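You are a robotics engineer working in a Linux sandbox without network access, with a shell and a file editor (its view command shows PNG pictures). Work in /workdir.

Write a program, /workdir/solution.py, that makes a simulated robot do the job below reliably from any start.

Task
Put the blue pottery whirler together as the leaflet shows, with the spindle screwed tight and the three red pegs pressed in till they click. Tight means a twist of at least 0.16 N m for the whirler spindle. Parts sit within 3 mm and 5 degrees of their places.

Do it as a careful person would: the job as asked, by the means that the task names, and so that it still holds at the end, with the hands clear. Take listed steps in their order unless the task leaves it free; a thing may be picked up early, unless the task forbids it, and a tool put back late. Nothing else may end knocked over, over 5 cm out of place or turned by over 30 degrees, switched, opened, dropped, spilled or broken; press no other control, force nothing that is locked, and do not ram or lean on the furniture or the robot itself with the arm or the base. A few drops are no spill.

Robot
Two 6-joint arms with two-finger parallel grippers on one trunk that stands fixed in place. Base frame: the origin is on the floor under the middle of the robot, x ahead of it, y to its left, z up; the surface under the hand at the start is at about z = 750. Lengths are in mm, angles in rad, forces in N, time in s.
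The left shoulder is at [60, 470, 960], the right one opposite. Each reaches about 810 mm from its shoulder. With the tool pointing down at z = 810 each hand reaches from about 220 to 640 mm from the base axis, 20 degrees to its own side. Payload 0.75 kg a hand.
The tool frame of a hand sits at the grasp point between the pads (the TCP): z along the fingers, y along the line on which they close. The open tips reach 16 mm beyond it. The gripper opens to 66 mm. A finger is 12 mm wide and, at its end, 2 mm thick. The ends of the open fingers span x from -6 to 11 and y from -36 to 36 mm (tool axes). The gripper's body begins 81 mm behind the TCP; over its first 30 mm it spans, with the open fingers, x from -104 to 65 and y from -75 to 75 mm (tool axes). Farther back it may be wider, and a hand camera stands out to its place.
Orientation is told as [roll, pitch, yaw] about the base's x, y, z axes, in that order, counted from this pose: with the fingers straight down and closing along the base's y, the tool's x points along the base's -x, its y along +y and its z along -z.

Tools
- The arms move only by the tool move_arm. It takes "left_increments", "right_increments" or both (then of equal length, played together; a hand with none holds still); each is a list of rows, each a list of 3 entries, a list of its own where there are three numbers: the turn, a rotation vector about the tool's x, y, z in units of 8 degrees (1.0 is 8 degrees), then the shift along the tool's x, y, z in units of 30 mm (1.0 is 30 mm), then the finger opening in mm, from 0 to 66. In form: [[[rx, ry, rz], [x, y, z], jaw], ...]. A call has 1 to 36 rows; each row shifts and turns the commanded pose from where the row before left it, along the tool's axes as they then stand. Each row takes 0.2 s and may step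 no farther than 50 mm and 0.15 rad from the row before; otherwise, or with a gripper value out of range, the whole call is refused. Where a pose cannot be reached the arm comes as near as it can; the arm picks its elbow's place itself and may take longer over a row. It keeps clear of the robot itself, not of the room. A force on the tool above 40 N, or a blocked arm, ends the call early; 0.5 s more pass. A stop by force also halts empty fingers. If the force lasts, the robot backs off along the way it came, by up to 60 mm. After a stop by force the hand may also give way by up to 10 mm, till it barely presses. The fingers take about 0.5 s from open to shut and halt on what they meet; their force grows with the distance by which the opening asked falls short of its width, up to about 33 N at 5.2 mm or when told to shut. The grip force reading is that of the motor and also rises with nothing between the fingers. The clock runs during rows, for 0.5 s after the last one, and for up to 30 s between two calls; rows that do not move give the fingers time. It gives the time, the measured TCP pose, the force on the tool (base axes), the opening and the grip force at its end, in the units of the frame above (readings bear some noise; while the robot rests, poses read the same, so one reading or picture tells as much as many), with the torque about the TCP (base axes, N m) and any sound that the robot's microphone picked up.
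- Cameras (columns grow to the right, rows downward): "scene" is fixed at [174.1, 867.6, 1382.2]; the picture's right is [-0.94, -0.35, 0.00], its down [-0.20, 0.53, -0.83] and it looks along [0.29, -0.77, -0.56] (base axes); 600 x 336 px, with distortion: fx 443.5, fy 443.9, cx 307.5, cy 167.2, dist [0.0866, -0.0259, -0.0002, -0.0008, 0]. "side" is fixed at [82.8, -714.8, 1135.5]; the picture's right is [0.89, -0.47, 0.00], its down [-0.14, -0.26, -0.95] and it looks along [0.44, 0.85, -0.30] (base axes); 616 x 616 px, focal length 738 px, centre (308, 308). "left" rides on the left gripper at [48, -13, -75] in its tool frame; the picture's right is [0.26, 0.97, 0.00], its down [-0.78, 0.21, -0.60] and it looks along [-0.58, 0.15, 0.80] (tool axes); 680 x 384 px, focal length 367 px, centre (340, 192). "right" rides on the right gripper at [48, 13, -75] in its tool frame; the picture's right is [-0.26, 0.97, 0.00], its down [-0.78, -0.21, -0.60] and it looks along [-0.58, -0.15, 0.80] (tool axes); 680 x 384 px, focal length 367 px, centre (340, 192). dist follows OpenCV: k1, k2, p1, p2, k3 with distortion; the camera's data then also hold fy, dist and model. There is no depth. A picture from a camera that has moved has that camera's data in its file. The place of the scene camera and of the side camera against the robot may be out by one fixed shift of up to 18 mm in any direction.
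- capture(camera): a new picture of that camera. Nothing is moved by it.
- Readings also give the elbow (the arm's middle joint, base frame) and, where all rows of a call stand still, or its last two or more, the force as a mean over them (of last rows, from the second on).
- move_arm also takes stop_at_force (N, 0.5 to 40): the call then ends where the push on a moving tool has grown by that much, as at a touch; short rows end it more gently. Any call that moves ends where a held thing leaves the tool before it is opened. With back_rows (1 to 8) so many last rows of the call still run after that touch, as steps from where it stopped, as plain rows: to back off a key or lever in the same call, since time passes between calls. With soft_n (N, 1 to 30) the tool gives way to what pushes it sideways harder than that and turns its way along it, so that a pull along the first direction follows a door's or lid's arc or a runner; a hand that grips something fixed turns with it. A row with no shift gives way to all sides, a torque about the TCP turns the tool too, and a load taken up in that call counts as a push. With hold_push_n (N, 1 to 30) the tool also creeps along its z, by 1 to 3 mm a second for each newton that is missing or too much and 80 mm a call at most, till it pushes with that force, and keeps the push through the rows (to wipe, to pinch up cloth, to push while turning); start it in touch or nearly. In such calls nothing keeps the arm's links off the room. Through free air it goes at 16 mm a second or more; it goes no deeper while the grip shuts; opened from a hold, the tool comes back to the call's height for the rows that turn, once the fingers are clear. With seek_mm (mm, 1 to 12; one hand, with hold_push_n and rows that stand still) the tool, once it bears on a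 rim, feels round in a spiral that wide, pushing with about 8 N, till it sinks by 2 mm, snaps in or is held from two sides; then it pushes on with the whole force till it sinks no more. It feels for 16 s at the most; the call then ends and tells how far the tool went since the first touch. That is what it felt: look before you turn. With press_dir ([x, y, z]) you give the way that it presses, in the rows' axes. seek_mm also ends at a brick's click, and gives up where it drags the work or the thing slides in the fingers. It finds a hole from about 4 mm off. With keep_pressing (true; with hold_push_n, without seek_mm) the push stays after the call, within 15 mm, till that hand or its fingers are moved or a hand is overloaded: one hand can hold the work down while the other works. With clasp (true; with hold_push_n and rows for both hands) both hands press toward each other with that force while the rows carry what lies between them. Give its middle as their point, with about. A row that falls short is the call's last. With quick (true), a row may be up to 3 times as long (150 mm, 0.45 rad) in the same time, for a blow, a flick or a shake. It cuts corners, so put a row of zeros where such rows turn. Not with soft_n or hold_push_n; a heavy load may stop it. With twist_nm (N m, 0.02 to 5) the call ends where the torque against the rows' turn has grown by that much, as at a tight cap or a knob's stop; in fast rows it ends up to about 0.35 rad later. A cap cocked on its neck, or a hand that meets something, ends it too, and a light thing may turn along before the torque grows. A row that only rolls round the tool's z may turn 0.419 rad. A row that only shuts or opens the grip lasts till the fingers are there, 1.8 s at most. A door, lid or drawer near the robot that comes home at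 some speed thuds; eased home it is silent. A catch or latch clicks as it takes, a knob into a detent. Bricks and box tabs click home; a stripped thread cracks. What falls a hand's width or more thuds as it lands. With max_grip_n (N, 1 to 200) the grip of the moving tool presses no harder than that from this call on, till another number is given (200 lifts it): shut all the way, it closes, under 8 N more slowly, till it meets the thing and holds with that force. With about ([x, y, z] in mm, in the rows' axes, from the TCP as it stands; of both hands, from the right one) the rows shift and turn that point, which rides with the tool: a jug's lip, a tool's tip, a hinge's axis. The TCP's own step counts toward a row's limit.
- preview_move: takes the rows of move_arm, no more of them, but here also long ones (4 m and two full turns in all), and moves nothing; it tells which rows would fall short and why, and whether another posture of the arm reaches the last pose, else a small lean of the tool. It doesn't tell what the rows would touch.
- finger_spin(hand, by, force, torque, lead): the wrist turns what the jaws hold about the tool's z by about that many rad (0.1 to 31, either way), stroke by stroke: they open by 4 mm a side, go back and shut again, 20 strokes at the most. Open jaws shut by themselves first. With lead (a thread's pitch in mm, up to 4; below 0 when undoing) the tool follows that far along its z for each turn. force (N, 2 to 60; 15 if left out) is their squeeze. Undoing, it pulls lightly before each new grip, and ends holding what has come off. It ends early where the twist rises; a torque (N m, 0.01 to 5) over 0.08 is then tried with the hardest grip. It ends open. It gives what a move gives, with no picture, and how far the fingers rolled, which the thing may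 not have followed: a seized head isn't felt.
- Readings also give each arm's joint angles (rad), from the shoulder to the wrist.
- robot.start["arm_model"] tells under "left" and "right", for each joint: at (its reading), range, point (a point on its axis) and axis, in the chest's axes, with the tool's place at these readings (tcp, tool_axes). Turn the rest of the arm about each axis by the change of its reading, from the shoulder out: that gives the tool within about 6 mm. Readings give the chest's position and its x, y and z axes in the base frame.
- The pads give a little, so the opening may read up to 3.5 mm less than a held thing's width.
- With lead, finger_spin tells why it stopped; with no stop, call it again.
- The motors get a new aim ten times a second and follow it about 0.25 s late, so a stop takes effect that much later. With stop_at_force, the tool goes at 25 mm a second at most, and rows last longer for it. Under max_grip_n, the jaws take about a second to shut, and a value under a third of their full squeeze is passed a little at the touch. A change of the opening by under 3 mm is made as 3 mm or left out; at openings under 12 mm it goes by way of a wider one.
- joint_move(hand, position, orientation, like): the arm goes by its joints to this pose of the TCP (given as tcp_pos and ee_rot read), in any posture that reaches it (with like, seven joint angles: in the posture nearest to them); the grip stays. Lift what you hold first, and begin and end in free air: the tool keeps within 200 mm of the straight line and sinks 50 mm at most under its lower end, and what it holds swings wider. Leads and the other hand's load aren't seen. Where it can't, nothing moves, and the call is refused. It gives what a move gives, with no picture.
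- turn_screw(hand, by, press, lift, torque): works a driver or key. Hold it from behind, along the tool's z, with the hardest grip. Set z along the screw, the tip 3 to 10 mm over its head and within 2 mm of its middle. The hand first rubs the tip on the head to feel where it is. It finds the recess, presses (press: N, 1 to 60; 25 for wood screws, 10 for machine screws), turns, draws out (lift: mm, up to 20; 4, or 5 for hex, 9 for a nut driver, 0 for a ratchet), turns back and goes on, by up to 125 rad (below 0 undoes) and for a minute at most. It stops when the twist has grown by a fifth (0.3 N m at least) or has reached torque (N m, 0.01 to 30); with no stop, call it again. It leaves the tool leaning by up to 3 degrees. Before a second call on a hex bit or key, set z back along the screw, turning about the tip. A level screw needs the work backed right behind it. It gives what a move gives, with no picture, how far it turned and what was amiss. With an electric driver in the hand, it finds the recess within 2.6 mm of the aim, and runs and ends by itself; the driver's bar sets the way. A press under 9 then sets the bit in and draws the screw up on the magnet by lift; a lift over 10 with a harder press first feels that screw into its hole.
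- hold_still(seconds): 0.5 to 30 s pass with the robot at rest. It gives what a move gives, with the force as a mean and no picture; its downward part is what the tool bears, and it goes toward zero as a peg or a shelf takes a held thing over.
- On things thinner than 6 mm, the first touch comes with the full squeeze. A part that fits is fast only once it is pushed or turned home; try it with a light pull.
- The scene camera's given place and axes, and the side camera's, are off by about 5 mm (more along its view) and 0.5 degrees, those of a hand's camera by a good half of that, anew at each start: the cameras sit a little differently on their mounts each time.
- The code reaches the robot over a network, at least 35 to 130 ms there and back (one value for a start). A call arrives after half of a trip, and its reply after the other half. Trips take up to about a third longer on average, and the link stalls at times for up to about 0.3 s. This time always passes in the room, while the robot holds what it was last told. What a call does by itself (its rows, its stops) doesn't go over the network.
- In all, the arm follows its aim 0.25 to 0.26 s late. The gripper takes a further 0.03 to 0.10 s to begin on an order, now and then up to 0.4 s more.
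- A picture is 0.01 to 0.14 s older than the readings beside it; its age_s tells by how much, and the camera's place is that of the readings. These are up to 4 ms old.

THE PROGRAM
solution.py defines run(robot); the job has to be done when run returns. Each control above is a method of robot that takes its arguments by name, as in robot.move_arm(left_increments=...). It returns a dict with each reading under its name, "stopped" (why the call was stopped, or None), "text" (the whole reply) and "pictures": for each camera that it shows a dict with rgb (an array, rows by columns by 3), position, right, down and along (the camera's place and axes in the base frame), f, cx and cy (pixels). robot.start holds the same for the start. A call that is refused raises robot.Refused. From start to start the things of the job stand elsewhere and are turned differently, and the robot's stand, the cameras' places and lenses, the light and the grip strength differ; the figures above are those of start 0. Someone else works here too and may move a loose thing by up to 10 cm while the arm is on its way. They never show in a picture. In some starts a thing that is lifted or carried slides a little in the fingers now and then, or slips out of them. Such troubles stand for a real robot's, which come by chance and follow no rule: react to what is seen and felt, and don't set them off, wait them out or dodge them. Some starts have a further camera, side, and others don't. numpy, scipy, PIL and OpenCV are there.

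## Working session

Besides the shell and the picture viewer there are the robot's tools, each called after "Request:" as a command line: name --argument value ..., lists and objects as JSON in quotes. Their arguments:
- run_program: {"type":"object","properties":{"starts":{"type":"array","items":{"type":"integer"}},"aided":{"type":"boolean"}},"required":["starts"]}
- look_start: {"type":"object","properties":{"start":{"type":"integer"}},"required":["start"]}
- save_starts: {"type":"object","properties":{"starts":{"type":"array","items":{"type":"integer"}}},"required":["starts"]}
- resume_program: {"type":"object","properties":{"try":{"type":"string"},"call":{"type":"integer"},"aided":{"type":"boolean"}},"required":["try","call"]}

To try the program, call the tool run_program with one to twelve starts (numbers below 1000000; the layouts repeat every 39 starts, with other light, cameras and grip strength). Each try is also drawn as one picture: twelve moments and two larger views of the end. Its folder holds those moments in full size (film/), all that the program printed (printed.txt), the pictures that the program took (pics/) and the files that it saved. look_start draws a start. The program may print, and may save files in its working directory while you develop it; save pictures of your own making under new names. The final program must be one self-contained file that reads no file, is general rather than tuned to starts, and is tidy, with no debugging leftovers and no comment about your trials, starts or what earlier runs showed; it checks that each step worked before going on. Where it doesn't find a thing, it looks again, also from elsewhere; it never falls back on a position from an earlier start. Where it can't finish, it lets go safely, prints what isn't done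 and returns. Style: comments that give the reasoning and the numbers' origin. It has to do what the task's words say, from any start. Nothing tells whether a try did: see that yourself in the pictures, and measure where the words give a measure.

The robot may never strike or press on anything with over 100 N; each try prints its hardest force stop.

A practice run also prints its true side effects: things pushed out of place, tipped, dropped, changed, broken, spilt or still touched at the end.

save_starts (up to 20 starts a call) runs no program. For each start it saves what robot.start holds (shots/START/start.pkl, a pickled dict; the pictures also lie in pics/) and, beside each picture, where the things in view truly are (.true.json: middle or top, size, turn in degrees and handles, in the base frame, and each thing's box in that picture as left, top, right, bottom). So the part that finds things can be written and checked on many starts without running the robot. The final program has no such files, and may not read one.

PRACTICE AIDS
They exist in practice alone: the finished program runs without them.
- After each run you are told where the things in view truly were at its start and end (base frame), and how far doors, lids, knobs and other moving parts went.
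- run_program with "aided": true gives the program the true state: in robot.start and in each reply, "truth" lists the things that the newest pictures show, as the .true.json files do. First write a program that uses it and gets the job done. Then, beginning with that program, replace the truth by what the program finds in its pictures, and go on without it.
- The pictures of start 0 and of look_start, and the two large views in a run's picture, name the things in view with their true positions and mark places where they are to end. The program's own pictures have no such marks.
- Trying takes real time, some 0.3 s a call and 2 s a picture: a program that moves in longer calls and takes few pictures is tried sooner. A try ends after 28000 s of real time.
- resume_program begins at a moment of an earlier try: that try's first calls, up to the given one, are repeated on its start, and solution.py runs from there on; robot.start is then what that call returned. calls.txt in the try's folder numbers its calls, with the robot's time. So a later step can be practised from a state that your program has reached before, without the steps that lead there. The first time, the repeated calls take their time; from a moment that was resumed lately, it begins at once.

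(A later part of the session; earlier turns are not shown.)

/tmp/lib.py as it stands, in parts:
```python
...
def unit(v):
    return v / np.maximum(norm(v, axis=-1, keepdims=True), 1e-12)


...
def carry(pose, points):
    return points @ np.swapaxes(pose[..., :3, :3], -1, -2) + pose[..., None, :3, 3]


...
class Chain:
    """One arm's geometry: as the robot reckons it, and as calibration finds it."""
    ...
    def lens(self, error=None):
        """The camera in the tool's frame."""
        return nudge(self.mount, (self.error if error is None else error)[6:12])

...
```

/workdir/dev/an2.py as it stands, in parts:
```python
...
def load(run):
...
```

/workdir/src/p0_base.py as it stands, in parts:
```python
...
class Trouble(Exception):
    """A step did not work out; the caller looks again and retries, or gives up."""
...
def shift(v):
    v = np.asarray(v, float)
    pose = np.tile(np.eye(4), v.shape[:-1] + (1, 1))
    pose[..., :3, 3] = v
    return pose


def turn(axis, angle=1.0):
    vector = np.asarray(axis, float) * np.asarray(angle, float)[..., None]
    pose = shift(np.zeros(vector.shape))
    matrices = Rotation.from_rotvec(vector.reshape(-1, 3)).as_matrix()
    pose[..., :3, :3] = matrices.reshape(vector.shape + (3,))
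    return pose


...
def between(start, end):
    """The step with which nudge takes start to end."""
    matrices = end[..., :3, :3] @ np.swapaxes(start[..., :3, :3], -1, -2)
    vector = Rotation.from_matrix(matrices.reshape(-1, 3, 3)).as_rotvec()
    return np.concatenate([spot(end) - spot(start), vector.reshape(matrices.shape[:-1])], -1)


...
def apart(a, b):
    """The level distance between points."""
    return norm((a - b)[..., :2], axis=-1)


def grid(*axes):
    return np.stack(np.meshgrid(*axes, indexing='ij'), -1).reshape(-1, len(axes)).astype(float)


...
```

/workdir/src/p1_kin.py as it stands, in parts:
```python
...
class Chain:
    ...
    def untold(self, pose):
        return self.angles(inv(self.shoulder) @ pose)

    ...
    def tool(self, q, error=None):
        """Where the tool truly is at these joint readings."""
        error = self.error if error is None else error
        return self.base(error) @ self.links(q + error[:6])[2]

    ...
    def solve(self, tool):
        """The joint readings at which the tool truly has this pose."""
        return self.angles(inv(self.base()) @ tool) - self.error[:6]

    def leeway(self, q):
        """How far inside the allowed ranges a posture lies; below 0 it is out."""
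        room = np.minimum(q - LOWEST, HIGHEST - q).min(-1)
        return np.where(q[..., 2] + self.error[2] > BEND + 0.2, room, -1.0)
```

View /tmp/a.png

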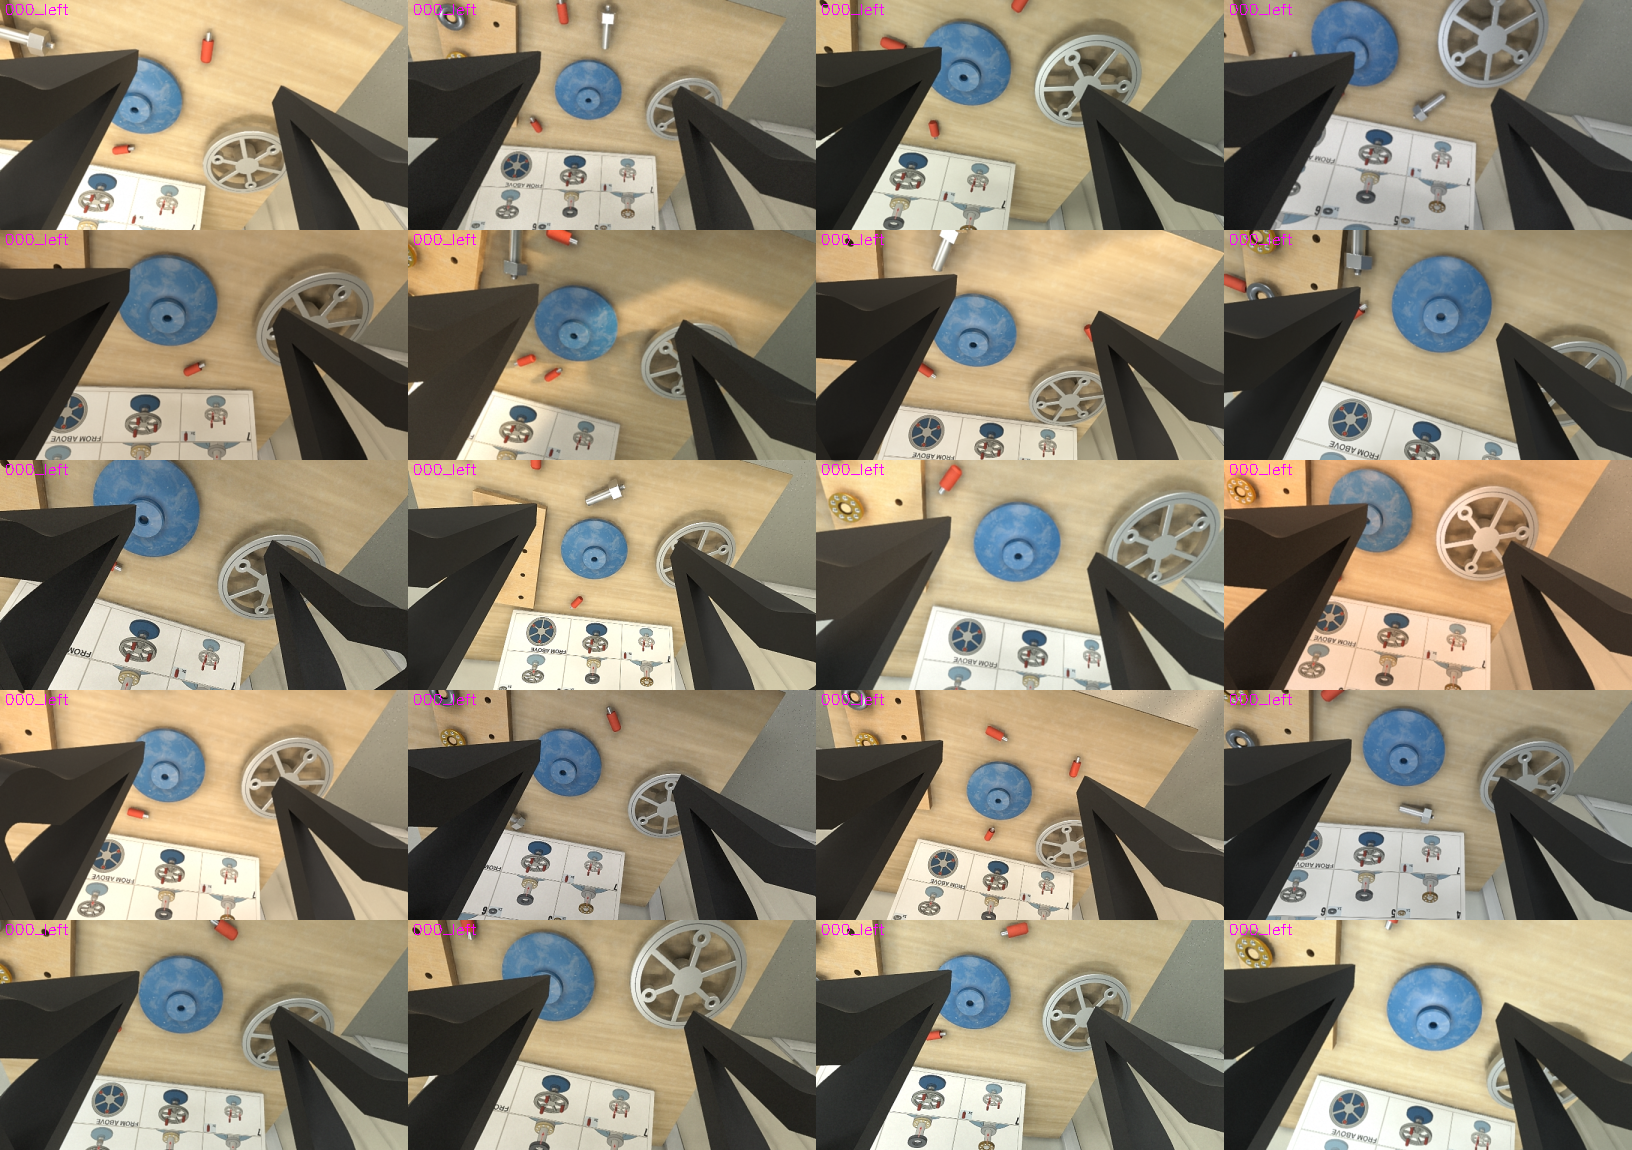

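```bash
cd /workdir; python3 - <<'E'
import pickle,numpy as np
for i in range(0,39,3):
    s=pickle.load(open(f'/workdir/shots/{i}/start.pkl','rb'))
    p=s['pictures'];print(i,s['chest position'],np.array(s['chest axes']).round(3).ravel(),p['left']['f'],p['left']['rgb'].shape,p['scene']['rgb'].shape,p['scene']['f'],p['scene'].get('model'),p['scene']['position'],'side' in p, p['left'].get('dist'))
print(s['arm_model']['left'])
E
```

```text
0 [-0.0, 0.0, 959.8] [1. 0. 0. 0. 1. 0. 0. 0. 1.] 367.4 (384, 680, 3) (336, 600, 3) 443.5 radial [ 174.1  867.6 1382.2] True None
3 [0.1, 0.1, 960.0] [1. 0. 0. 0. 1. 0. 0. 0. 1.] 367.4 (384, 680, 3) (336, 600, 3) 443.5 radial [-503.4  999.4 1872.6] True None
6 [0.1, 0.1, 960.0] [1. 0. 0. 0. 1. 0. 0. 0. 1.] 367.4 (384, 680, 3) (336, 600, 3) 354.6 radial [ 580.4  593.2 1444.7] True None
9 [0.0, -0.1, 960.1] [1. 0. 0. 0. 1. 0. 0. 0. 1.] 367.4 (384, 680, 3) (336, 600, 3) 395.3 radial [  79.7 -436.7 1611.4] True None
12 [0.1, -0.1, 960.0] [1. 0. 0. 0. 1. 0. 0. 0. 1.] 367.4 (384, 680, 3) (336, 600, 3) 369.8 radial [ 236.8  789.7 1370.4] True None
15 [-0.0, 0.1, 960.1] [1. 0. 0. 0. 1. 0. 0. 0. 1.] 367.4 (384, 680, 3) (336, 600, 3) 396.0 radial [ 449.6 -479.9 1521.7] True None
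18 [-0.0, 0.2, 959.8] [1. 0. 0. 0. 1. 0. 0. 0. 1.] 367.4 (384, 680, 3) (336, 600, 3) 370.5 radial [  54.8 -380.6 1549.3] True None
21 [-0.1, 0.1, 960.0] [1. 0. 0. 0. 1. 0. 0. 0. 1.] 367.4 (384, 680, 3) (336, 600, 3) 357.0 radial [ 233.2  608.7 1469.6] True None
24 [0.0, 0.0, 959.9] [ 1.  0.  0. -0.  1.  0.  0.  0.  1.] 367.4 (384, 680, 3) (336, 600, 3) 443.5 radial [ -38.4 -369.8 1589.4] True None
27 [0.0, 0.1, 959.9] [1. 0. 0. 0. 1. 0. 0. 0. 1.] 367.4 (384, 680, 3) (336, 600, 3) 329.9 radial [ 301.7  673.7 1588.5] True None
30 [-0.2, 0.1, 960.1] [1. 0. 0. 0. 1. 0. 0. 0. 1.] 367.4 (384, 680, 3) (336, 600, 3) 443.5 radial [-124.4 -456.  1418.7] True None
33 [-0.1, -0.0, 960.0] [ 1.  0.  0. -0.  1.  0.  0.  0.  1.] 367.4 (384, 680, 3) (336, 600, 3) 443.5 radial [ 188.2 1087.1 1524.3] True None
36 [-0.1, 0.0, 960.0] [ 1.  0.  0. -0.  1.  0.  0.  0.  1.] 367.4 (384, 680, 3) (336, 600, 3) 385.1 radial [ 115.   860.6 1407.6] True None
{'at': [0.86917, 0.0857, 0.0, 1.44199, -0.00017, 1.63572, 0.86533], 'range': [[-3.05433, 3.05433], [-1.81514, 1.22173], [0.0, 0.0], [0.03491, 3.10669], [-3.05433, 3.05433], [-1.8326, 2.19911], [-3.05433, 3.05433]], 'point': [[60.0, 470.0, -48.0], [60.0, 470.0, 0.0], [60.0, 470.0, 0.0], [114.9, 405.1, 293.8], [243.8, 252.5, 302.4], [308.3, 176.2, 306.7], [306.8, 177.9, 202.0]], 'axis': [[0.0, 0.0, -1.0], [0.7638, 0.6454, 0.0], [0.0, 0.0, 0.0], [0.7638, 0.6454, 0.0], [-0.6448, 0.7631, -0.0431], [0.7638, 0.6455, 0.0001], [0.014, -0.0168, 0.9998]], 'slides': [False, False, False, False, False, False, False], 'tcp': [305.6, 179.5, 107.0], 'tool_axes': [[-0.9999, 0.0029, 0.0133], [0.0031, 0.9999, 0.0168], [-0.0132, 0.0168, -0.9998]]}
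```

```bash
cd /workdir && cat > src/p5_arm.py <<'E'
# ---------------------------------------------------------------- arm control

# Measured on the joints: friction holds each one still until its aim is
# DEADBAND away, gravity draws it SAG off its aim, and each new aim lands JITTER
# off at random.
DEADBAND = np.array([5, 12.8, 6.5, 4, 2, 8]) / 1000
SAG = np.array([0, 12, -7, 0, 4, 0]) / 1000
JITTER = 0.003
OPEN = 66.0


class Arm(Chain):
    """Drives one arm along joint paths, making up for friction and sag."""

    def __init__(self, robot, name):
        super().__init__(name)
        self.robot, self.name = robot, name
        self.jaw, self.sag = OPEN, SAG.copy()
        self.read(robot.start)
        self.aim = self.q.copy()

    def read(self, reply):
        told = shift(reply[self.name + '_tcp_pos'])
        told[:3, :3] = Rotation.from_euler('xyz', reply[self.name + '_ee_rot']).as_matrix()
        self.q = self.untold(told @ FINGERS_DOWN)
        self.width = reply[self.name + '_width']
        self.force = np.array(reply[self.name + '_contact_force'])
        self.reply = reply

    @property
    def pose(self):
        return self.tool(self.q)

    def rows(self, poses):
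        """move_arm rows that lead through these commanded poses."""
        steps = between(np.eye(4), inv(poses[:-1]) @ poses[1:])
        return [[(step[3:] / (8 * DEG)).tolist(), (step[:3] / 30).tolist(), float(self.jaw)] for step in steps]

    def play(self, aims, **options):
        """Send joint aims as rows; tells whether all of them ran."""
        rows = self.rows(self.told(np.array([self.aim, *aims])))
        for first in range(0, len(rows), 36):
            self.read(self.robot.move_arm(**{self.name + '_increments': rows[first:first + 36]}, **options))
            if self.reply['stopped']:
                self.aim = self.q.copy()  # A stop leaves the command where the arm is.
                return False
        self.aim = np.array(aims[-1])
        return True

    def paced(self, start, end, pace):
        """Aims from start to end, at most pace mm and pace / 330 rad apart."""
        fine = self.told(np.linspace(start, end, 20))
        steps = between(fine[:-1], fine[1:])
        effort = 19 * max(norm(steps[:, :3], axis=1).max(), 330 * norm(steps[:, 3:], axis=1).max()) / pace
        if effort < 3:
            return list(np.linspace(start, end, int(effort) + 2)[1:])
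        speeds = np.r_[0.4, np.ones(int(effort)), 0.5, 0.2]  # Ease in and out, so nothing swings.
        return list(start + np.outer(np.cumsum(speeds) / speeds.sum(), end - start))

    def follow(self, path, pace=42.0, **options):
        """Go through these postures; tells whether the arm got through unstopped."""
        aims, here, aim = [], self.q, self.aim
        for goal in path:
            # A moving joint's aim leads by the deadband; a resting one's sits in its middle.
            way = np.sign(goal - here) * (np.abs(goal - here) > 0.001)
            lead = way * DEADBAND - self.sag
            aims += self.paced(aim, goal + lead, pace)
            start, here, aim = here, goal, goal + lead
        before = self.q
        if not self.play(aims, **options):
            return False
        # A joint that has just moved shows its sag, unless something holds the tool.
        moved = (way != 0) & (np.abs(self.q - before) > 0.002)
        self.sag += 0.35 * moved * np.clip(self.q - here, -0.008, 0.008)
        return True

    def settle(self, goal, point=(0, 0, 0), within=0.7, weights=(1, 1, 1), tries=10):
        """Inch on till a point of the tool is where goal has it; gives the miss.

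        Each joint that is moved adds its jitter, so only those are moved that
        gain more than they risk. A degree of turn counts as half a millimetre.
        """
        scale, tip = np.r_[weights, [0.5 / DEG] * 3], shift(point)
        for attempt in range(tries + 1):
            miss = between(self.pose @ tip, goal @ tip) * scale
            if norm(miss) < within or attempt == tries:
                return miss / scale
            levers = (between(self.pose @ tip, self.tool(self.q + 1e-4 * np.eye(6)) @ tip) * scale).T / 1e-4
            choices = []
            for chosen in grid(*[(0, 1)] * 6)[1:]:
                steps = np.linalg.lstsq(levers * chosen, miss, rcond=0.02)[0]
                risk = (chosen * (JITTER * norm(levers, axis=0)) ** 2).sum()
                choices.append((norm(miss - levers @ steps) ** 2 + 0.4 * risk, steps))
            if not self.follow([self.q + min(choices, key=lambda choice: choice[0])[1]], pace=15):
                raise Trouble(self.reply['stopped'])

    def grip(self, jaw, rows=3, **options):
        """Set the fingers and give them time."""
        self.jaw = jaw
        return self.play([self.aim] * rows, **options)


E
cat > build.sh <<'E'
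#!/bin/bash
# build.sh [experiment.py]  -> solution.py
cd /workdir
cat src/p?_*.py $1 > solution.py
E
chmod +x build.sh
cat > dev/e5.py <<'E'
import pickle
def run(robot):
    L,R=Arm(robot,'left'),Arm(robot,'right')
    log=dict(pics=[],moves=[])
    r=robot.preview_move(left_increments=[[[0,0,0],[0,0,0],66]]);print({k:v for k,v in r.items() if k!='pictures'})
    r=robot.preview_move(left_increments=[[[0,0,0],[-30,0,0],66]]);print(r['text'])
    for a in (L,R):
        for jaw in (66,45,25,10,0,66):
            a.grip(jaw,4);c=robot.capture(camera=a.name)['pictures'][a.name]
            log['pics'].append((a.name,a.width,c));print(jaw,a.width,((a.q-a.aim)*1000).round(1))
    r=robot.joint_move(hand='right',position=[280,-450,1060],orientation=[0,0,0]);print(r['text'])
    R.read(r);R.aim=R.untold(shift([280,-450,1060])@FINGERS_DOWN);print(((R.q-R.aim)*1000).round(1))
    r=robot.joint_move(hand='left',position=[340,150,1030],orientation=[0,0,0]);print(r['text'])
    L.read(r);L.aim=L.untold(shift([340,150,1030])@FINGERS_DOWN);print(((L.q-L.aim)*1000).round(1))
    rng=np.random.default_rng(1)
    real=L.play
    def play(aims,**o):
        q0,a0=L.q,L.aim;ok=real(aims,**o);log['moves'].append((q0,a0,L.aim,L.q,len(aims),L.force));return ok
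    L.play=play
    n=0
    while n<14:
        az=rng.uniform(-3.14,3.14);G=shift([rng.uniform(300,520),rng.uniform(0,330),rng.uniform(880,920)])@turn([np.cos(az),np.sin(az),0],rng.uniform(0,.7))@turn(Z,rng.uniform(-2,2))@FINGERS_DOWN
        q=L.solve(G)
        if L.leeway(q)<0.02 or abs(q[3])>1.5: continue
        n+=1;L.follow([q]);out=[]
        for dz in (0,4,4,4):
            G=shift([0,0,-dz])@G
            if dz:L.follow([L.solve(G)],pace=10)
            m0=between(L.pose,G);k=len(log['moves']);m=L.settle(G,weights=(1,1,.5));out.append(f"{norm(m0[:2]):.1f}>{norm(m[:2]):.1f} in {len(log['moves'])-k}")
        print(out,(L.sag*1000).round(1))
    pickle.dump(log,open('log.pkl','wb'))
E
./build.sh dev/e5.py
```

```text
(no output)
```

Request:
run_program --starts '[0]'

```text
start 0: the program ran to its end; ended at 260 s after 285 calls; force stops 0; side effects: none; picture: runs/007_start0/film.png
truly, at the start (base frame, mm): bearing washer middle [360.0, -115.0, 779.0], turned 90.0 degrees; ball ring middle [435.0, -115.0, 780.0], turned 90.0 degrees; bearing washer middle [510.0, -115.0, 779.0], turned 90.0 degrees; spoked whirler head middle [488.0, 314.0, 770.0], turned -133.0 degrees; whirler spindle middle [315.0, -166.0, 763.0], turned 85.0 degrees; centring peg middle [334.0, 22.0, 758.0], turned -149.0 degrees; centring peg middle [316.0, 171.0, 758.0], turned -140.0 degrees; centring peg middle [641.0, -187.0, 758.0], turned 162.0 degrees; whirler parts board middle [450.0, -85.0, 765.0], turned -90.0 degrees; cast whirler foot middle [460.0, 115.0, 771.0], turned -90.0 degrees
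truly, at the end (base frame, mm): bearing washer middle [360.0, -115.0, 779.0], turned 90.0 degrees; ball ring middle [435.0, -115.0, 780.0], turned 90.0 degrees; bearing washer middle [510.0, -115.0, 779.0], turned 90.0 degrees; spoked whirler head middle [488.0, 314.0, 770.0], turned -133.0 degrees; whirler spindle middle [315.0, -166.0, 763.0], turned 85.0 degrees; centring peg middle [334.0, 22.0, 758.0], turned -149.0 degrees; centring peg middle [316.0, 171.0, 758.0], turned -140.0 degrees; centring peg middle [641.0, -187.0, 758.0], turned 162.0 degrees; cast whirler foot middle [460.0, 115.0, 771.0], turned -90.0 degrees; whirler parts board middle [450.0, -85.0, 765.0], turned -90.0 degrees; leaflet middle [756.0, 176.0, 883.0], turned -84.0 degrees
, -448.5, 1056.1]
right_ee_rot: [0.001, 0.016, 0.004]
right_contact_force: [4.7, 1.3, 1.9]
right_torque: [0.01, -0.09, -0.07]
right_width: 66.0
right_gripper_force: 0.1
right_joint angles: [0.094, -0.442, 0.0, 2.014, 0.003, 1.585, 0.089]
right_elbow: [-14.1, -476.9, 1257.0]
chest position: [-0.0, 0.0, 959.8]
chest axes: [[1.0, -0.0001, 0.0], [0.0001, 1.0, 0.0], [0.0, 0.0, 1.0]]
[ 3.7 17.4  0.1  2.4 -1.7 -0.2]
clock: 22.3
left_tcp_pos: [339.1, 148.0, 1017.2]
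left_ee_rot: [0.024, 0.019, 0.0]
left_contact_force: [5.7, -7.9, 2.9]
left_torque: [0.06, 0.05, 0.13]
left_width: 66.0
left_gripper_force: 0.0
left_joint angles: [0.857, 0.255, 0.0, 1.379, -0.002, 1.541, 0.857]
left_elbow: [146.8, 369.1, 1234.8]
right_tcp_pos: [280.9, -448.6, 1055.9]
right_ee_rot: [0.001, 0.017, 0.006]
right_contact_force: [4.6, 2.1, 1.4]
right_torque: [0.02, -0.12, -0.09]
right_width: 66.0
right_gripper_force: 0.1
right_joint angles: [0.094, -0.442, 0.0, 2.016, 0.003, 1.585, 0.089]
right_elbow: [-14.1, -476.9, 1257.0]
chest position: [-0.0, 0.0, 959.8]
chest axes: [[1.0, 0.0, 0.0], [0.0, 1.0, 0.0], [0.0, 0.0, 1.0]]
[ 5.3 26.9  4.5 -1.3 -0.9  5.1]
['4.5>1.3 in 10', '3.8>0.0 in 10', '3.2>1.3 in 10', '1.1>0.4 in 4'] [-0.2 18.7  1.3 -2.1 -3.4 -1.9]
['4.0>0.4 in 4', '0.5>0.6 in 8', '1.2>0.2 in 5', '0.5>0.4 in 1'] [-0.3 22.8 10.5 -2.1  0.3 -0.5]
['2.3>1.2 in 10', '0.5>0.5 in 0', '0.7>0.4 in 9', '0.1>0.1 in 0'] [-1.8 10.5 10.3  0.4  2.  -1.3]
['1.7>0.4 in 3', '0.9>0.3 in 1', '2.6>0.2 in 2', '2.3>0.3 in 3'] [-2.1 17.1 10.3 -0.1 -0.9  0.8]
['1.8>0.3 in 1', '0.3>0.3 in 0', '0.9>0.6 in 6', '1.7>0.2 in 1'] [-3.4 16.  12.4  1.2 -7.1 -0.7]
['3.7>1.0 in 10', '1.0>0.2 in 2', '1.2>0.4 in 1', '0.9>0.2 in 5'] [ 0.2 17.7 11.1 -3.5 -3.2  1.1]
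['1.2>0.3 in 3', '1.0>0.4 in 1', '0.6>0.6 in 0', '0.5>0.5 in 0'] [-1.4 15.4 11.2 -0.6 -1.2 -2.2]
['2.6>0.2 in 5', '0.5>0.3 in 3', '1.4>0.5 in 3', '1.1>0.5 in 9'] [ 0.2 17.1  8.4 -1.1 -2.   4.1]
['1.2>0.4 in 10', '1.4>0.2 in 2', '1.4>0.6 in 10', '0.8>0.7 in 5'] [-0.2  6.7  8.5  4.7  4.9  1.5]
['0.4>0.4 in 3', '1.3>0.1 in 2', '2.2>0.4 in 8', '0.7>0.5 in 1'] [ 0.  14.6  8.1  4.8 -1.8 -0.2]
['1.9>0.3 in 2', '0.4>0.4 in 0', '1.8>0.5 in 1', '0.7>0.5 in 3'] [-0.5 18.   6.7  1.2  3.5 -0.4]
['0.8>0.1 in 3', '0.4>0.4 in 0', '0.4>0.4 in 0', '1.2>0.6 in 4'] [ 0.  21.3  7.4 -3.4  5.8  0.4]
['0.3>0.5 in 6', '0.4>0.4 in 0', '0.6>0.3 in 2', '0.7>0.5 in 1'] [ 0.1 21.7 11.3 -3.3  0.3 -0.7]
['1.3>0.4 in 3', '1.2>0.4 in 1', '0.5>0.6 in 1', '1.9>0.1 in 3'] [-0.1 11.6 10.  -2.8  2.1 -1.5]
```

```bash
cd /workdir; head -30 runs/007_start0/printed.txt; cat src/p0_base.py src/p1_kin.py src/p2_shapes.py src/p5_arm.py > /tmp/lib.py; cat > /tmp/t.py <<'E'
exec(open('/tmp/lib.py').read())
import pickle
np.set_printoptions(precision=1,suppress=True,linewidth=220)
M=pickle.load(open('runs/007_start0/log.pkl','rb'))['moves']
for q0,a0,a1,q1,n,f in M[:45]:
    print(n,'da',(a1-a0)*1e3,'dq',(q1-q0)*1e3,'q-a',(q1-a1)*1e3)
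E
python3 /tmp/t.py
```

```text
{'stopped': None, 'text': 'every row is in reach', 'every row is in reach': ''}
left hand would fall short: row 1 (row 1: the arm is stretched; short by 785.0 mm and 0.0 rad; no clear posture reaches the last pose from here)
66 66.0 [ 0.3 -0.5  1.1 -1.  -2.6  1.3]
45 44.9 [-0.2 -1.8  4.  -0.1 -8.6 -0.1]
25 25.1 [ 0.5 -0.2  1.4 -2.8 -0.8  0.3]
10 9.9 [ 0.7 -1.   2.9 -3.2 -4.3  0.6]
0 0.0 [ 0.1 -1.2  3.1 -2.  -5.9  0. ]
66 66.0 [ 0.1 -1.2  2.8  0.  -1.6  1.1]
66 66.0 [ 0.3 -0.   0.   0.  -0.   0.3]
45 44.9 [ 0.5 -0.3  0.4  0.  -0.1  0.5]
25 25.1 [ 1.6  0.3 -1.2 -1.9 -2.8  0.8]
10 9.9 [ 1.5  0.1 -0.8 -1.3 -0.8  1.6]
0 0.0 [ 1.8 -1.3  2.2 -0.6 -1.7  1.8]
66 66.0 [ 1.5  0.7 -0.6 -0.1  2.7  1.5]
clock: 21.2
left_tcp_pos: [338.5, 103.2, 1029.9]
left_ee_rot: [0.019, 0.013, -0.004]
left_contact_force: [-1.1, 2.0, -0.4]
left_torque: [-0.05, 0.05, -0.02]
left_width: 66.0
left_gripper_force: 0.0
left_joint angles: [0.922, 0.375, 0.0, 1.154, 0.0, 1.635, 0.918]
left_elbow: [160.0, 338.0, 1217.0]
right_tcp_pos: [281.9, -448.5, 1056.1]
right_ee_rot: [0.001, 0.016, 0.004]
right_contact_force: [4.7, 1.3, 1.9]
right_torque: [0.01, -0.09, -0.07]
right_width: 66.0
right_gripper_force: 0.1
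right_joint angles: [0.094, -0.442, 0.0, 2.014, 0.003, 1.585, 0.089]
7 da [-333.8  343.2   77.4  448.1  -98.9 -310.6] dq [-334.7  321.6   76.9  442.6  -99.6 -311.4] q-a [ 4.4  5.3  4.  -6.9 -1.6  4.4]
2 da [  4.6 -39.4   8.2   3.7 -18.9   5.7] dq [  0.1 -11.6   4.1   3.6 -17.6  -0.7] q-a [-0.1 33.1 -0.1 -7.  -0.3 -2. ]
1 da [  0.1  16.8 -16.2  -5.3  17.4  10.1] dq [-0.1 -0.6 -3.1 -2.9 12.6  4.9] q-a [-0.3 15.7 13.  -4.6 -5.  -7.2]
1 da [ -0.1  -0.6  -0.7   5.4  -4.  -17.6] dq [ 0.2 -0.2 -0.   8.4 -1.9 -4. ] q-a [ 0.  16.2 13.7 -1.5 -2.9  6.5]
1 da [ 0.2 -0.2  1.  -9.7 -1.9  7.4] dq [ 0.3  0.2 -1.4 -6.5  0.9 -1.7] q-a [ 0.1 16.5 11.3  1.7 -0.1 -2.6]
1 da [ 0.3  0.2 -0.9  2.7  0.9  9.7] dq [-0.3  0.1 -0.2 -3.5 -2.2  4. ] q-a [-0.5 16.4 12.1 -4.5 -3.2 -8.2]
1 da [ -0.3 -17.9  13.5   6.5  -9.6 -17.6] dq [-0.5 -0.3  2.1  4.  -4.3 -0. ] q-a [-0.7 34.   0.7 -6.9  2.1  9.4]
1 da [ -0.5  17.7 -13.8   1.   13.3  10. ] dq [ 0.3 -0.5 -0.5  3.3  2.2  0.8] q-a [ 0.2 15.8 14.1 -4.6 -9.   0.2]
1 da [  0.3 -18.6  15.5  -3.3 -13.4 -10.6] dq [-0.  -0.7  1.1 -0.6 -5.3 -2.8] q-a [-0.2 33.7 -0.3 -1.9 -0.8  8.1]
1 da [-0.  -1.1  1.1 -0.6  2.   8.4] dq [ 0.3 -0.9  0.4 -0.5  1.  -1.2] q-a [ 0.2 33.9 -1.  -1.8 -1.8 -1.6]
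1 da [ 0.3 -0.2  0.4 -0.5 -4.2 -1.2] dq [ 0.  -0.5  1.3  0.1 -0.7 -0.3] q-a [-0.2 33.5 -0.1 -1.2  1.7 -0.7]
2 da [  0.1  44.8 -22.3  -6.   20.2  -0.2] dq [ 0.  18.2 -5.2 -5.4 12.1  1.2] q-a [-0.3  7.  17.  -0.6 -6.4  0.7]
1 da [ -0.1 -34.9  15.6  10.4 -18.4  -9.9] dq [ -0.5 -11.3   6.9   7.  -13.3 -10.5] q-a [-0.7 30.6  8.3 -4.  -1.2  0. ]
1 da [-0.5 13.  -6.3 -2.4  2.1 17.7] dq [ 0.1 -1.5  0.2 -1.5 -1.1  3.9] q-a [ -0.1  16.2  14.8  -3.1  -4.4 -13.8]
1 da [ 0.1 -1.5  1.  -1.5 -1.1  1.5] dq [ 0.1  0.5 -1.  -1.9  0.5  4.9] q-a [ -0.1  18.1  12.8  -3.4  -2.8 -10.3]
1 da [ 0.1  0.5 -0.8 -1.9  0.5 -6.9] dq [-0.2  0.7 -0.8 -0.1  0.2 -0.1] q-a [-0.4 18.3 12.8 -1.6 -3.1 -3.5]
1 da [-0.2  0.7 -0.1  6.   0.2 -0.1] dq [-0.3 -0.4  0.5  2.2 -0.8  2.2] q-a [-0.5 17.2 13.3 -5.4 -4.1 -1.2]
1 da [ -0.3  -0.4   0.7  -3.9  -0.8 -10.2] dq [ 0.   0.1 -0.3  1.2  1.7 -5.1] q-a [-0.2 17.8 12.3 -0.3 -1.6  3.9]
1 da [ 0.   0.1 -0.8  1.2  1.7  7.5] dq [ 0.5 -0.2 -0.4 -4.4  0.8  0.9] q-a [ 0.3 17.4 12.8 -5.9 -2.6 -2.7]
1 da [ 0.5 -0.2 -0.7  1.9  0.8  0.9] dq [-0.6  0.1 -1.7  0.7  3.4  0.4] q-a [-0.8 17.7 11.8 -7.1  0.  -3.2]
1 da [-0.6  0.1 10.4  2.4 -7.6 -9.5] dq [ 0.2  1.5 -1.9  2.  -0.5 -1.6] q-a [ 0.1 19.1 -0.5 -7.5  7.2  4.7]
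1 da [ 0.2  1.5 -1.9 -5.3  2.1  8.3] dq [ 0.3 -1.5  1.1  0.3 -8.1 -0.2] q-a [ 0.1 16.1  2.5 -1.9 -3.  -3.8]
1 da [  0.7  25.8 -15.8  -5.4  12.5  -0.5] dq [-0.6 15.1  0.1 -3.4  8.8  0.3] q-a [-1.2  5.4 18.5 -0.  -6.6 -3. ]
1 da [ -1.  -12.4   0.8  11.2  -2.5  -9.8] dq [  0.7   2.3 -10.    6.    6.1  -0.9] q-a [ 0.5 20.2  7.7 -5.2  2.   5.9]
1 da [  0.7 -13.6   6.3 -10.4  -1.7   9.6] dq [-0.6 -0.8  1.  -3.1 -2.9 -0.9] q-a [-0.7 33.   2.4  2.1  0.8 -4.6]
1 da [-0.6 -0.6  1.   4.2 -2.  -0.9] dq [ 0.3 -1.6  2.1 -0.9 -2.3 -0.2] q-a [ 0.1 32.   3.4 -3.   0.6 -3.9]
1 da [ 0.3 -1.6  2.1 -0.9 -3.5 -0.2] dq [ 0.  -0.2 -0.1 -0.   0.2  0.1] q-a [-0.2 33.5  1.2 -2.1  4.3 -3.6]
1 da [ 0.   0.1 -0.1 -0.   0.1  0.1] dq [ 0.  -0.2 -0.1 -0.   0.2  0.1] q-a [-0.2 33.3  1.2 -2.1  4.4 -3.6]
1 da [ 0.   0.1 -0.1 -0.   0.1  0.1] dq [ 0.  -0.2 -0.1 -0.   0.2  0.1] q-a [-0.2 33.1  1.2 -2.1  4.5 -3.6]
1 da [ 0.   0.1 -0.1 -0.   0.1  0.1] dq [0. 0. 0. 0. 0. 0.] q-a [-0.2 33.   1.3 -2.1  4.4 -3.7]
1 da [0. 0. 0. 0. 0. 0.] dq [ 0.  -0.2 -0.1 -0.   0.2  0.1] q-a [-0.2 32.9  1.2 -2.1  4.6 -3.6]
1 da [ 0.   0.1 -0.1 -0.   0.1  0.1] dq [ 0.  -0.2 -0.1 -0.   0.2  0.1] q-a [-0.2 32.6  1.2 -2.1  4.7 -3.6]
1 da [ 0.   0.1 -0.1 -0.   0.1  0.1] dq [ 0.1 -0.4  0.4  0.  -0.   0.1] q-a [-0.1 32.2  1.7 -2.1  4.6 -3.6]
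2 da [  0.5  33.9   0.6   0.4  -5.2 -11.6] dq [ -0.2   9.4   4.   -0.9 -12.9  -7.9] q-a [-0.9  7.7  5.1 -3.4 -3.1  0.1]
1 da [ -0.7 -29.1   3.8   6.    0.3  16.1] dq [-0.2 -2.   2.2  3.2 -2.  10. ] q-a [-0.4 34.7  3.5 -6.2 -5.4 -6. ]
1 da [ -0.2  -1.1   2.2  -4.   -6.4 -19.1] dq [ 0.8 -1.6  0.7 -1.5 -1.7 -5.5] q-a [ 0.6 34.3  2.  -3.7 -0.7  7.6]
1 da [ 0.8 -0.8  0.7 -1.5 -1.3  9.5] dq [-0.   0.6 -1.5 -0.6 -0.1  0.3] q-a [-0.2 35.7 -0.2 -2.7  0.6 -1.6]
1 da [-0.   0.9 -1.5 -0.6  4.   0.3] dq [ 0.  -0.5 -0.3 -0.1  0.7  0.3] q-a [-0.2 34.4  1.  -2.2 -2.8 -1.5]
9 da [ 244.   210.2 -534.7 -540.1    6.2 -157.6] dq [ 238.7  185.  -517.6 -535.6   10.3 -149.9] q-a [-5.5  9.2 18.1  2.3  1.4  6.2]
1 da [ -5.2 -10.7  -9.2   4.3   2.4   8.1] dq [ 0.2  0.4 -6.5  0.2 -1.6  0.2] q-a [-0.  20.3 20.9 -1.7 -2.6 -1.6]
1 da [ 0.2  0.4 -2.2  0.2 -1.6  0.2] dq [ 0.3 -0.  -1.5 -0.7 -0.3  0.4] q-a [-0.  19.8 21.6 -2.7 -1.3 -1.4]
1 da [ 0.3 -0.   0.2 -0.7 -0.3  0.4] dq [-0.9 -0.  -0.1  1.9 -0.8 -1.2] q-a [-1.2 19.9 21.3 -0.1 -1.8 -3. ]
1 da [-0.9 -0.   0.4  1.9 -0.8 -1.2] dq [ 0.2  1.9 -9.9  0.8  4.5 -0.4] q-a [-0.1 21.8 11.  -1.1  3.4 -2.3]
1 da [  0.7 -13.9  27.8  -6.  -17.5   9.5] dq [  0.5  -1.    8.7  -1.5 -13.5   2.8] q-a [-0.3 34.7 -8.1  3.4  7.4 -8.9]
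1 da [-0.  14.8 -2.7  5.3  6.2 -7.4] dq [-0.4 -1.5 18.1 -0.4 -9.   0.6] q-a [-0.7 18.4 12.7 -2.3 -7.8 -0.9]
```

```bash
cd /workdir; cat > /tmp/t.py <<'E'
exec(open('/tmp/lib.py').read())
import pickle
P=pickle.load(open('runs/007_start0/log.pkl','rb'))['pics']
ims=[cv2.convertScaleAbs(p[2]['rgb'][...,::-1],alpha=1.8) for p in P]
cv2.imwrite('/tmp/a.png',np.vstack([np.hstack([ims[i] for i in r]) for r in ((0,6),(2,8),(4,10))]))
E
python3 /tmp/t.py
```

```text
(no output)
```

View /tmp/a.png

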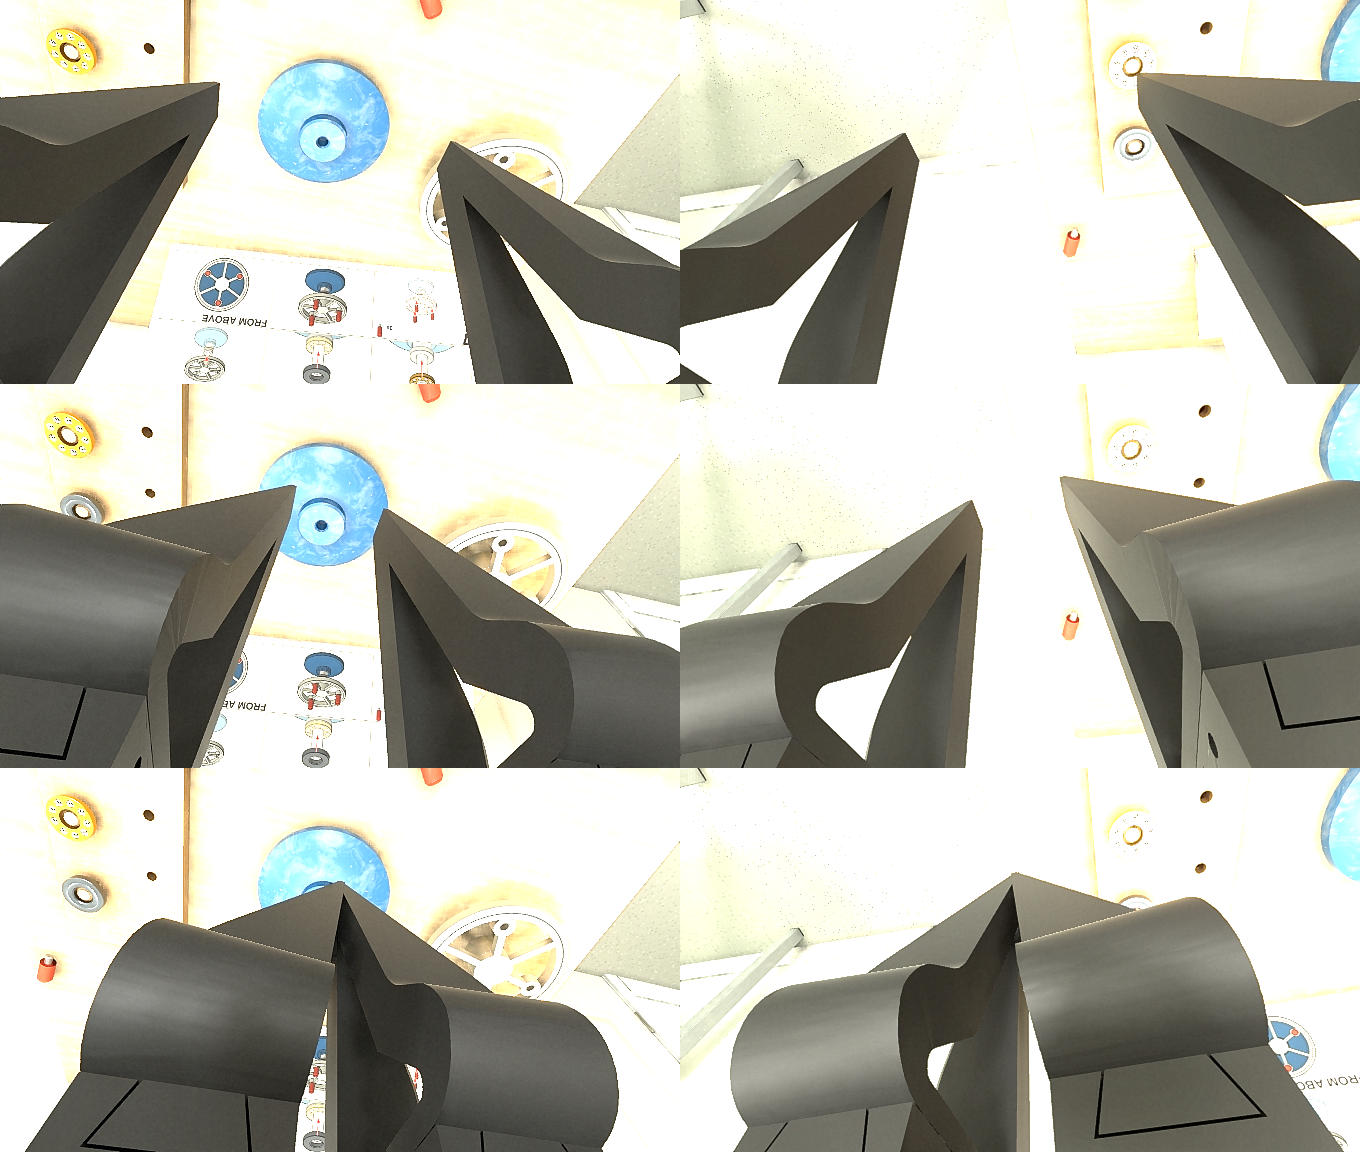

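```bash
cd /workdir; cat > dev/fing.py <<'E'
exec(open('/tmp/lib.py').read())
import pickle
from scipy.optimize import least_squares
np.set_printoptions(precision=1,suppress=True,linewidth=220)
P=pickle.load(open('runs/007_start0/log.pkl','rb'))['pics']
cam={'left':[1.89,1.36,-4.05,0.09,0.04,-0.02],'right':[-0.15,-0.98,-5.12,-0.11,-0.05,-0.05]}
def verts(g):
    a,t,zt,xi0,xi1,u0,xo0,xo1,u1,u2,u3=g[:11]
    pyr=[[-a,0,zt],[a,0,zt],[-a,t,zt],[a,t,zt],[xi0,u0,-40],[xi1,u0,-40],[xo0,u1,-40],[xo1,u1,-40]]
    pyr=np.array(pyr);pyr[4:]=pyr[:4]+(pyr[4:]-pyr[:4])*(zt+62)/(zt+40)
    return pyr
def proj(h,Pt,d):
    c=Chain(h);c.error[6:12]=np.r_[cam[h][:3],np.radians(cam[h][3:])]+np.r_[d,0,0,0]
    pc=carry(inv(c.lens()),Pt);return pc[:,:2]/pc[:,2:]*367.4+[339.5,191.5]
data=[]
for h,w,c in P:
    g=c['rgb'].max(2);m=(g<95).astype(np.uint8)
    m=cv2.morphologyEx(m,cv2.MORPH_OPEN,np.ones((3,3)));n,lab,st,_=cv2.connectedComponentsWithStats(m);m=((st[:,4]>8000)[lab]&(m>0)).astype(np.uint8)
    cs=cv2.findContours(m,cv2.RETR_EXTERNAL,cv2.CHAIN_APPROX_NONE)[0];pts=np.vstack([k[:,0] for k in cs]).astype(float)
    pts=pts[(pts[:,0]>3)&(pts[:,0]<676)&(pts[:,1]<380)][::4]
    data.append((h,w,pts,c))
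def hulls(g,h,w):
    out=[]
    for s in (1,-1):
        V=verts(g)+[0,w/2,0];V=V*[s,s,1]
        uv=proj(h,V,g[11:14] if h=='left' else g[14:17]);out.append(uv[cv2.convexHull(uv.astype(np.float32),returnPoints=False)[:,0]])
    return out
def sd(H,pts):
    e=np.roll(H,-1,0)-H;n=unit(np.c_[e[:,1],-e[:,0]]);return ((pts[:,None]-H)*n).sum(2).max(1)
g0=np.r_[5.5,2,16,-22,22,5,-15,15,25,0,0,np.zeros(6)]
def res(g):
    r=[np.minimum(*[sd(H,pts) for H in hulls(g,h,w)])+0.5 for h,w,pts,c in data if w>5]
    return np.r_[np.concatenate(r),(g-g0)*np.r_[[.3]*11,[4]*6]]
g=g0
for fs in (20,6,2,1): g=least_squares(res,g,loss='cauchy',f_scale=fs).x;print(g,np.median(np.abs(res(g))))
print(verts(g))
ims=[]
for h,w,pts,c in data:
    im=cv2.convertScaleAbs(c['rgb'][...,::-1],alpha=1.5)
    for H in hulls(g,h,w): cv2.polylines(im,[(H*8).astype(np.int32)],True,(0,255,0),1,cv2.LINE_AA,3)
    ims.append(im)
cv2.imwrite('/tmp/a.png',np.vstack([np.hstack([ims[i] for i in r]) for r in ((0,6),(1,7),(3,9))]))
E
OMP_NUM_THREADS=1 python3 dev/fing.py
```

```text
[  5.    2.3  18.1 -21.6  21.    5.9 -14.1  14.1  35.3  -0.    0.   -2.3  -0.4  -0.6  -1.9  -0.6   0.3] 4.1817711107107485
[  5.2   2.1  17.5 -22.4  22.6   5.5 -16.2  16.3  30.7  -0.    0.   -2.2   0.1   0.1  -2.2  -0.3   0.5] 1.9945925110568457
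[  5.1   2.8  15.9 -21.7  22.3   4.9 -17.2  17.2  25.4   0.   -0.   -2.6   0.3  -0.5  -2.6  -0.2  -0.5] 1.3925624514377262
[  5.1   2.8  15.9 -21.7  22.3   4.9 -17.2  17.2  25.4   0.   -0.   -2.6   0.3  -0.5  -2.6  -0.2  -0.5] 1.3348124577480607
[[ -5.1   0.   15.9]
 [  5.1   0.   15.9]
 [ -5.1   2.8  15.9]
 [  5.1   2.8  15.9]
 [-28.2   6.8 -62. ]
 [ 29.    6.8 -62. ]
 [-21.9  34.3 -62. ]
 [ 22.   34.3 -62. ]]
```

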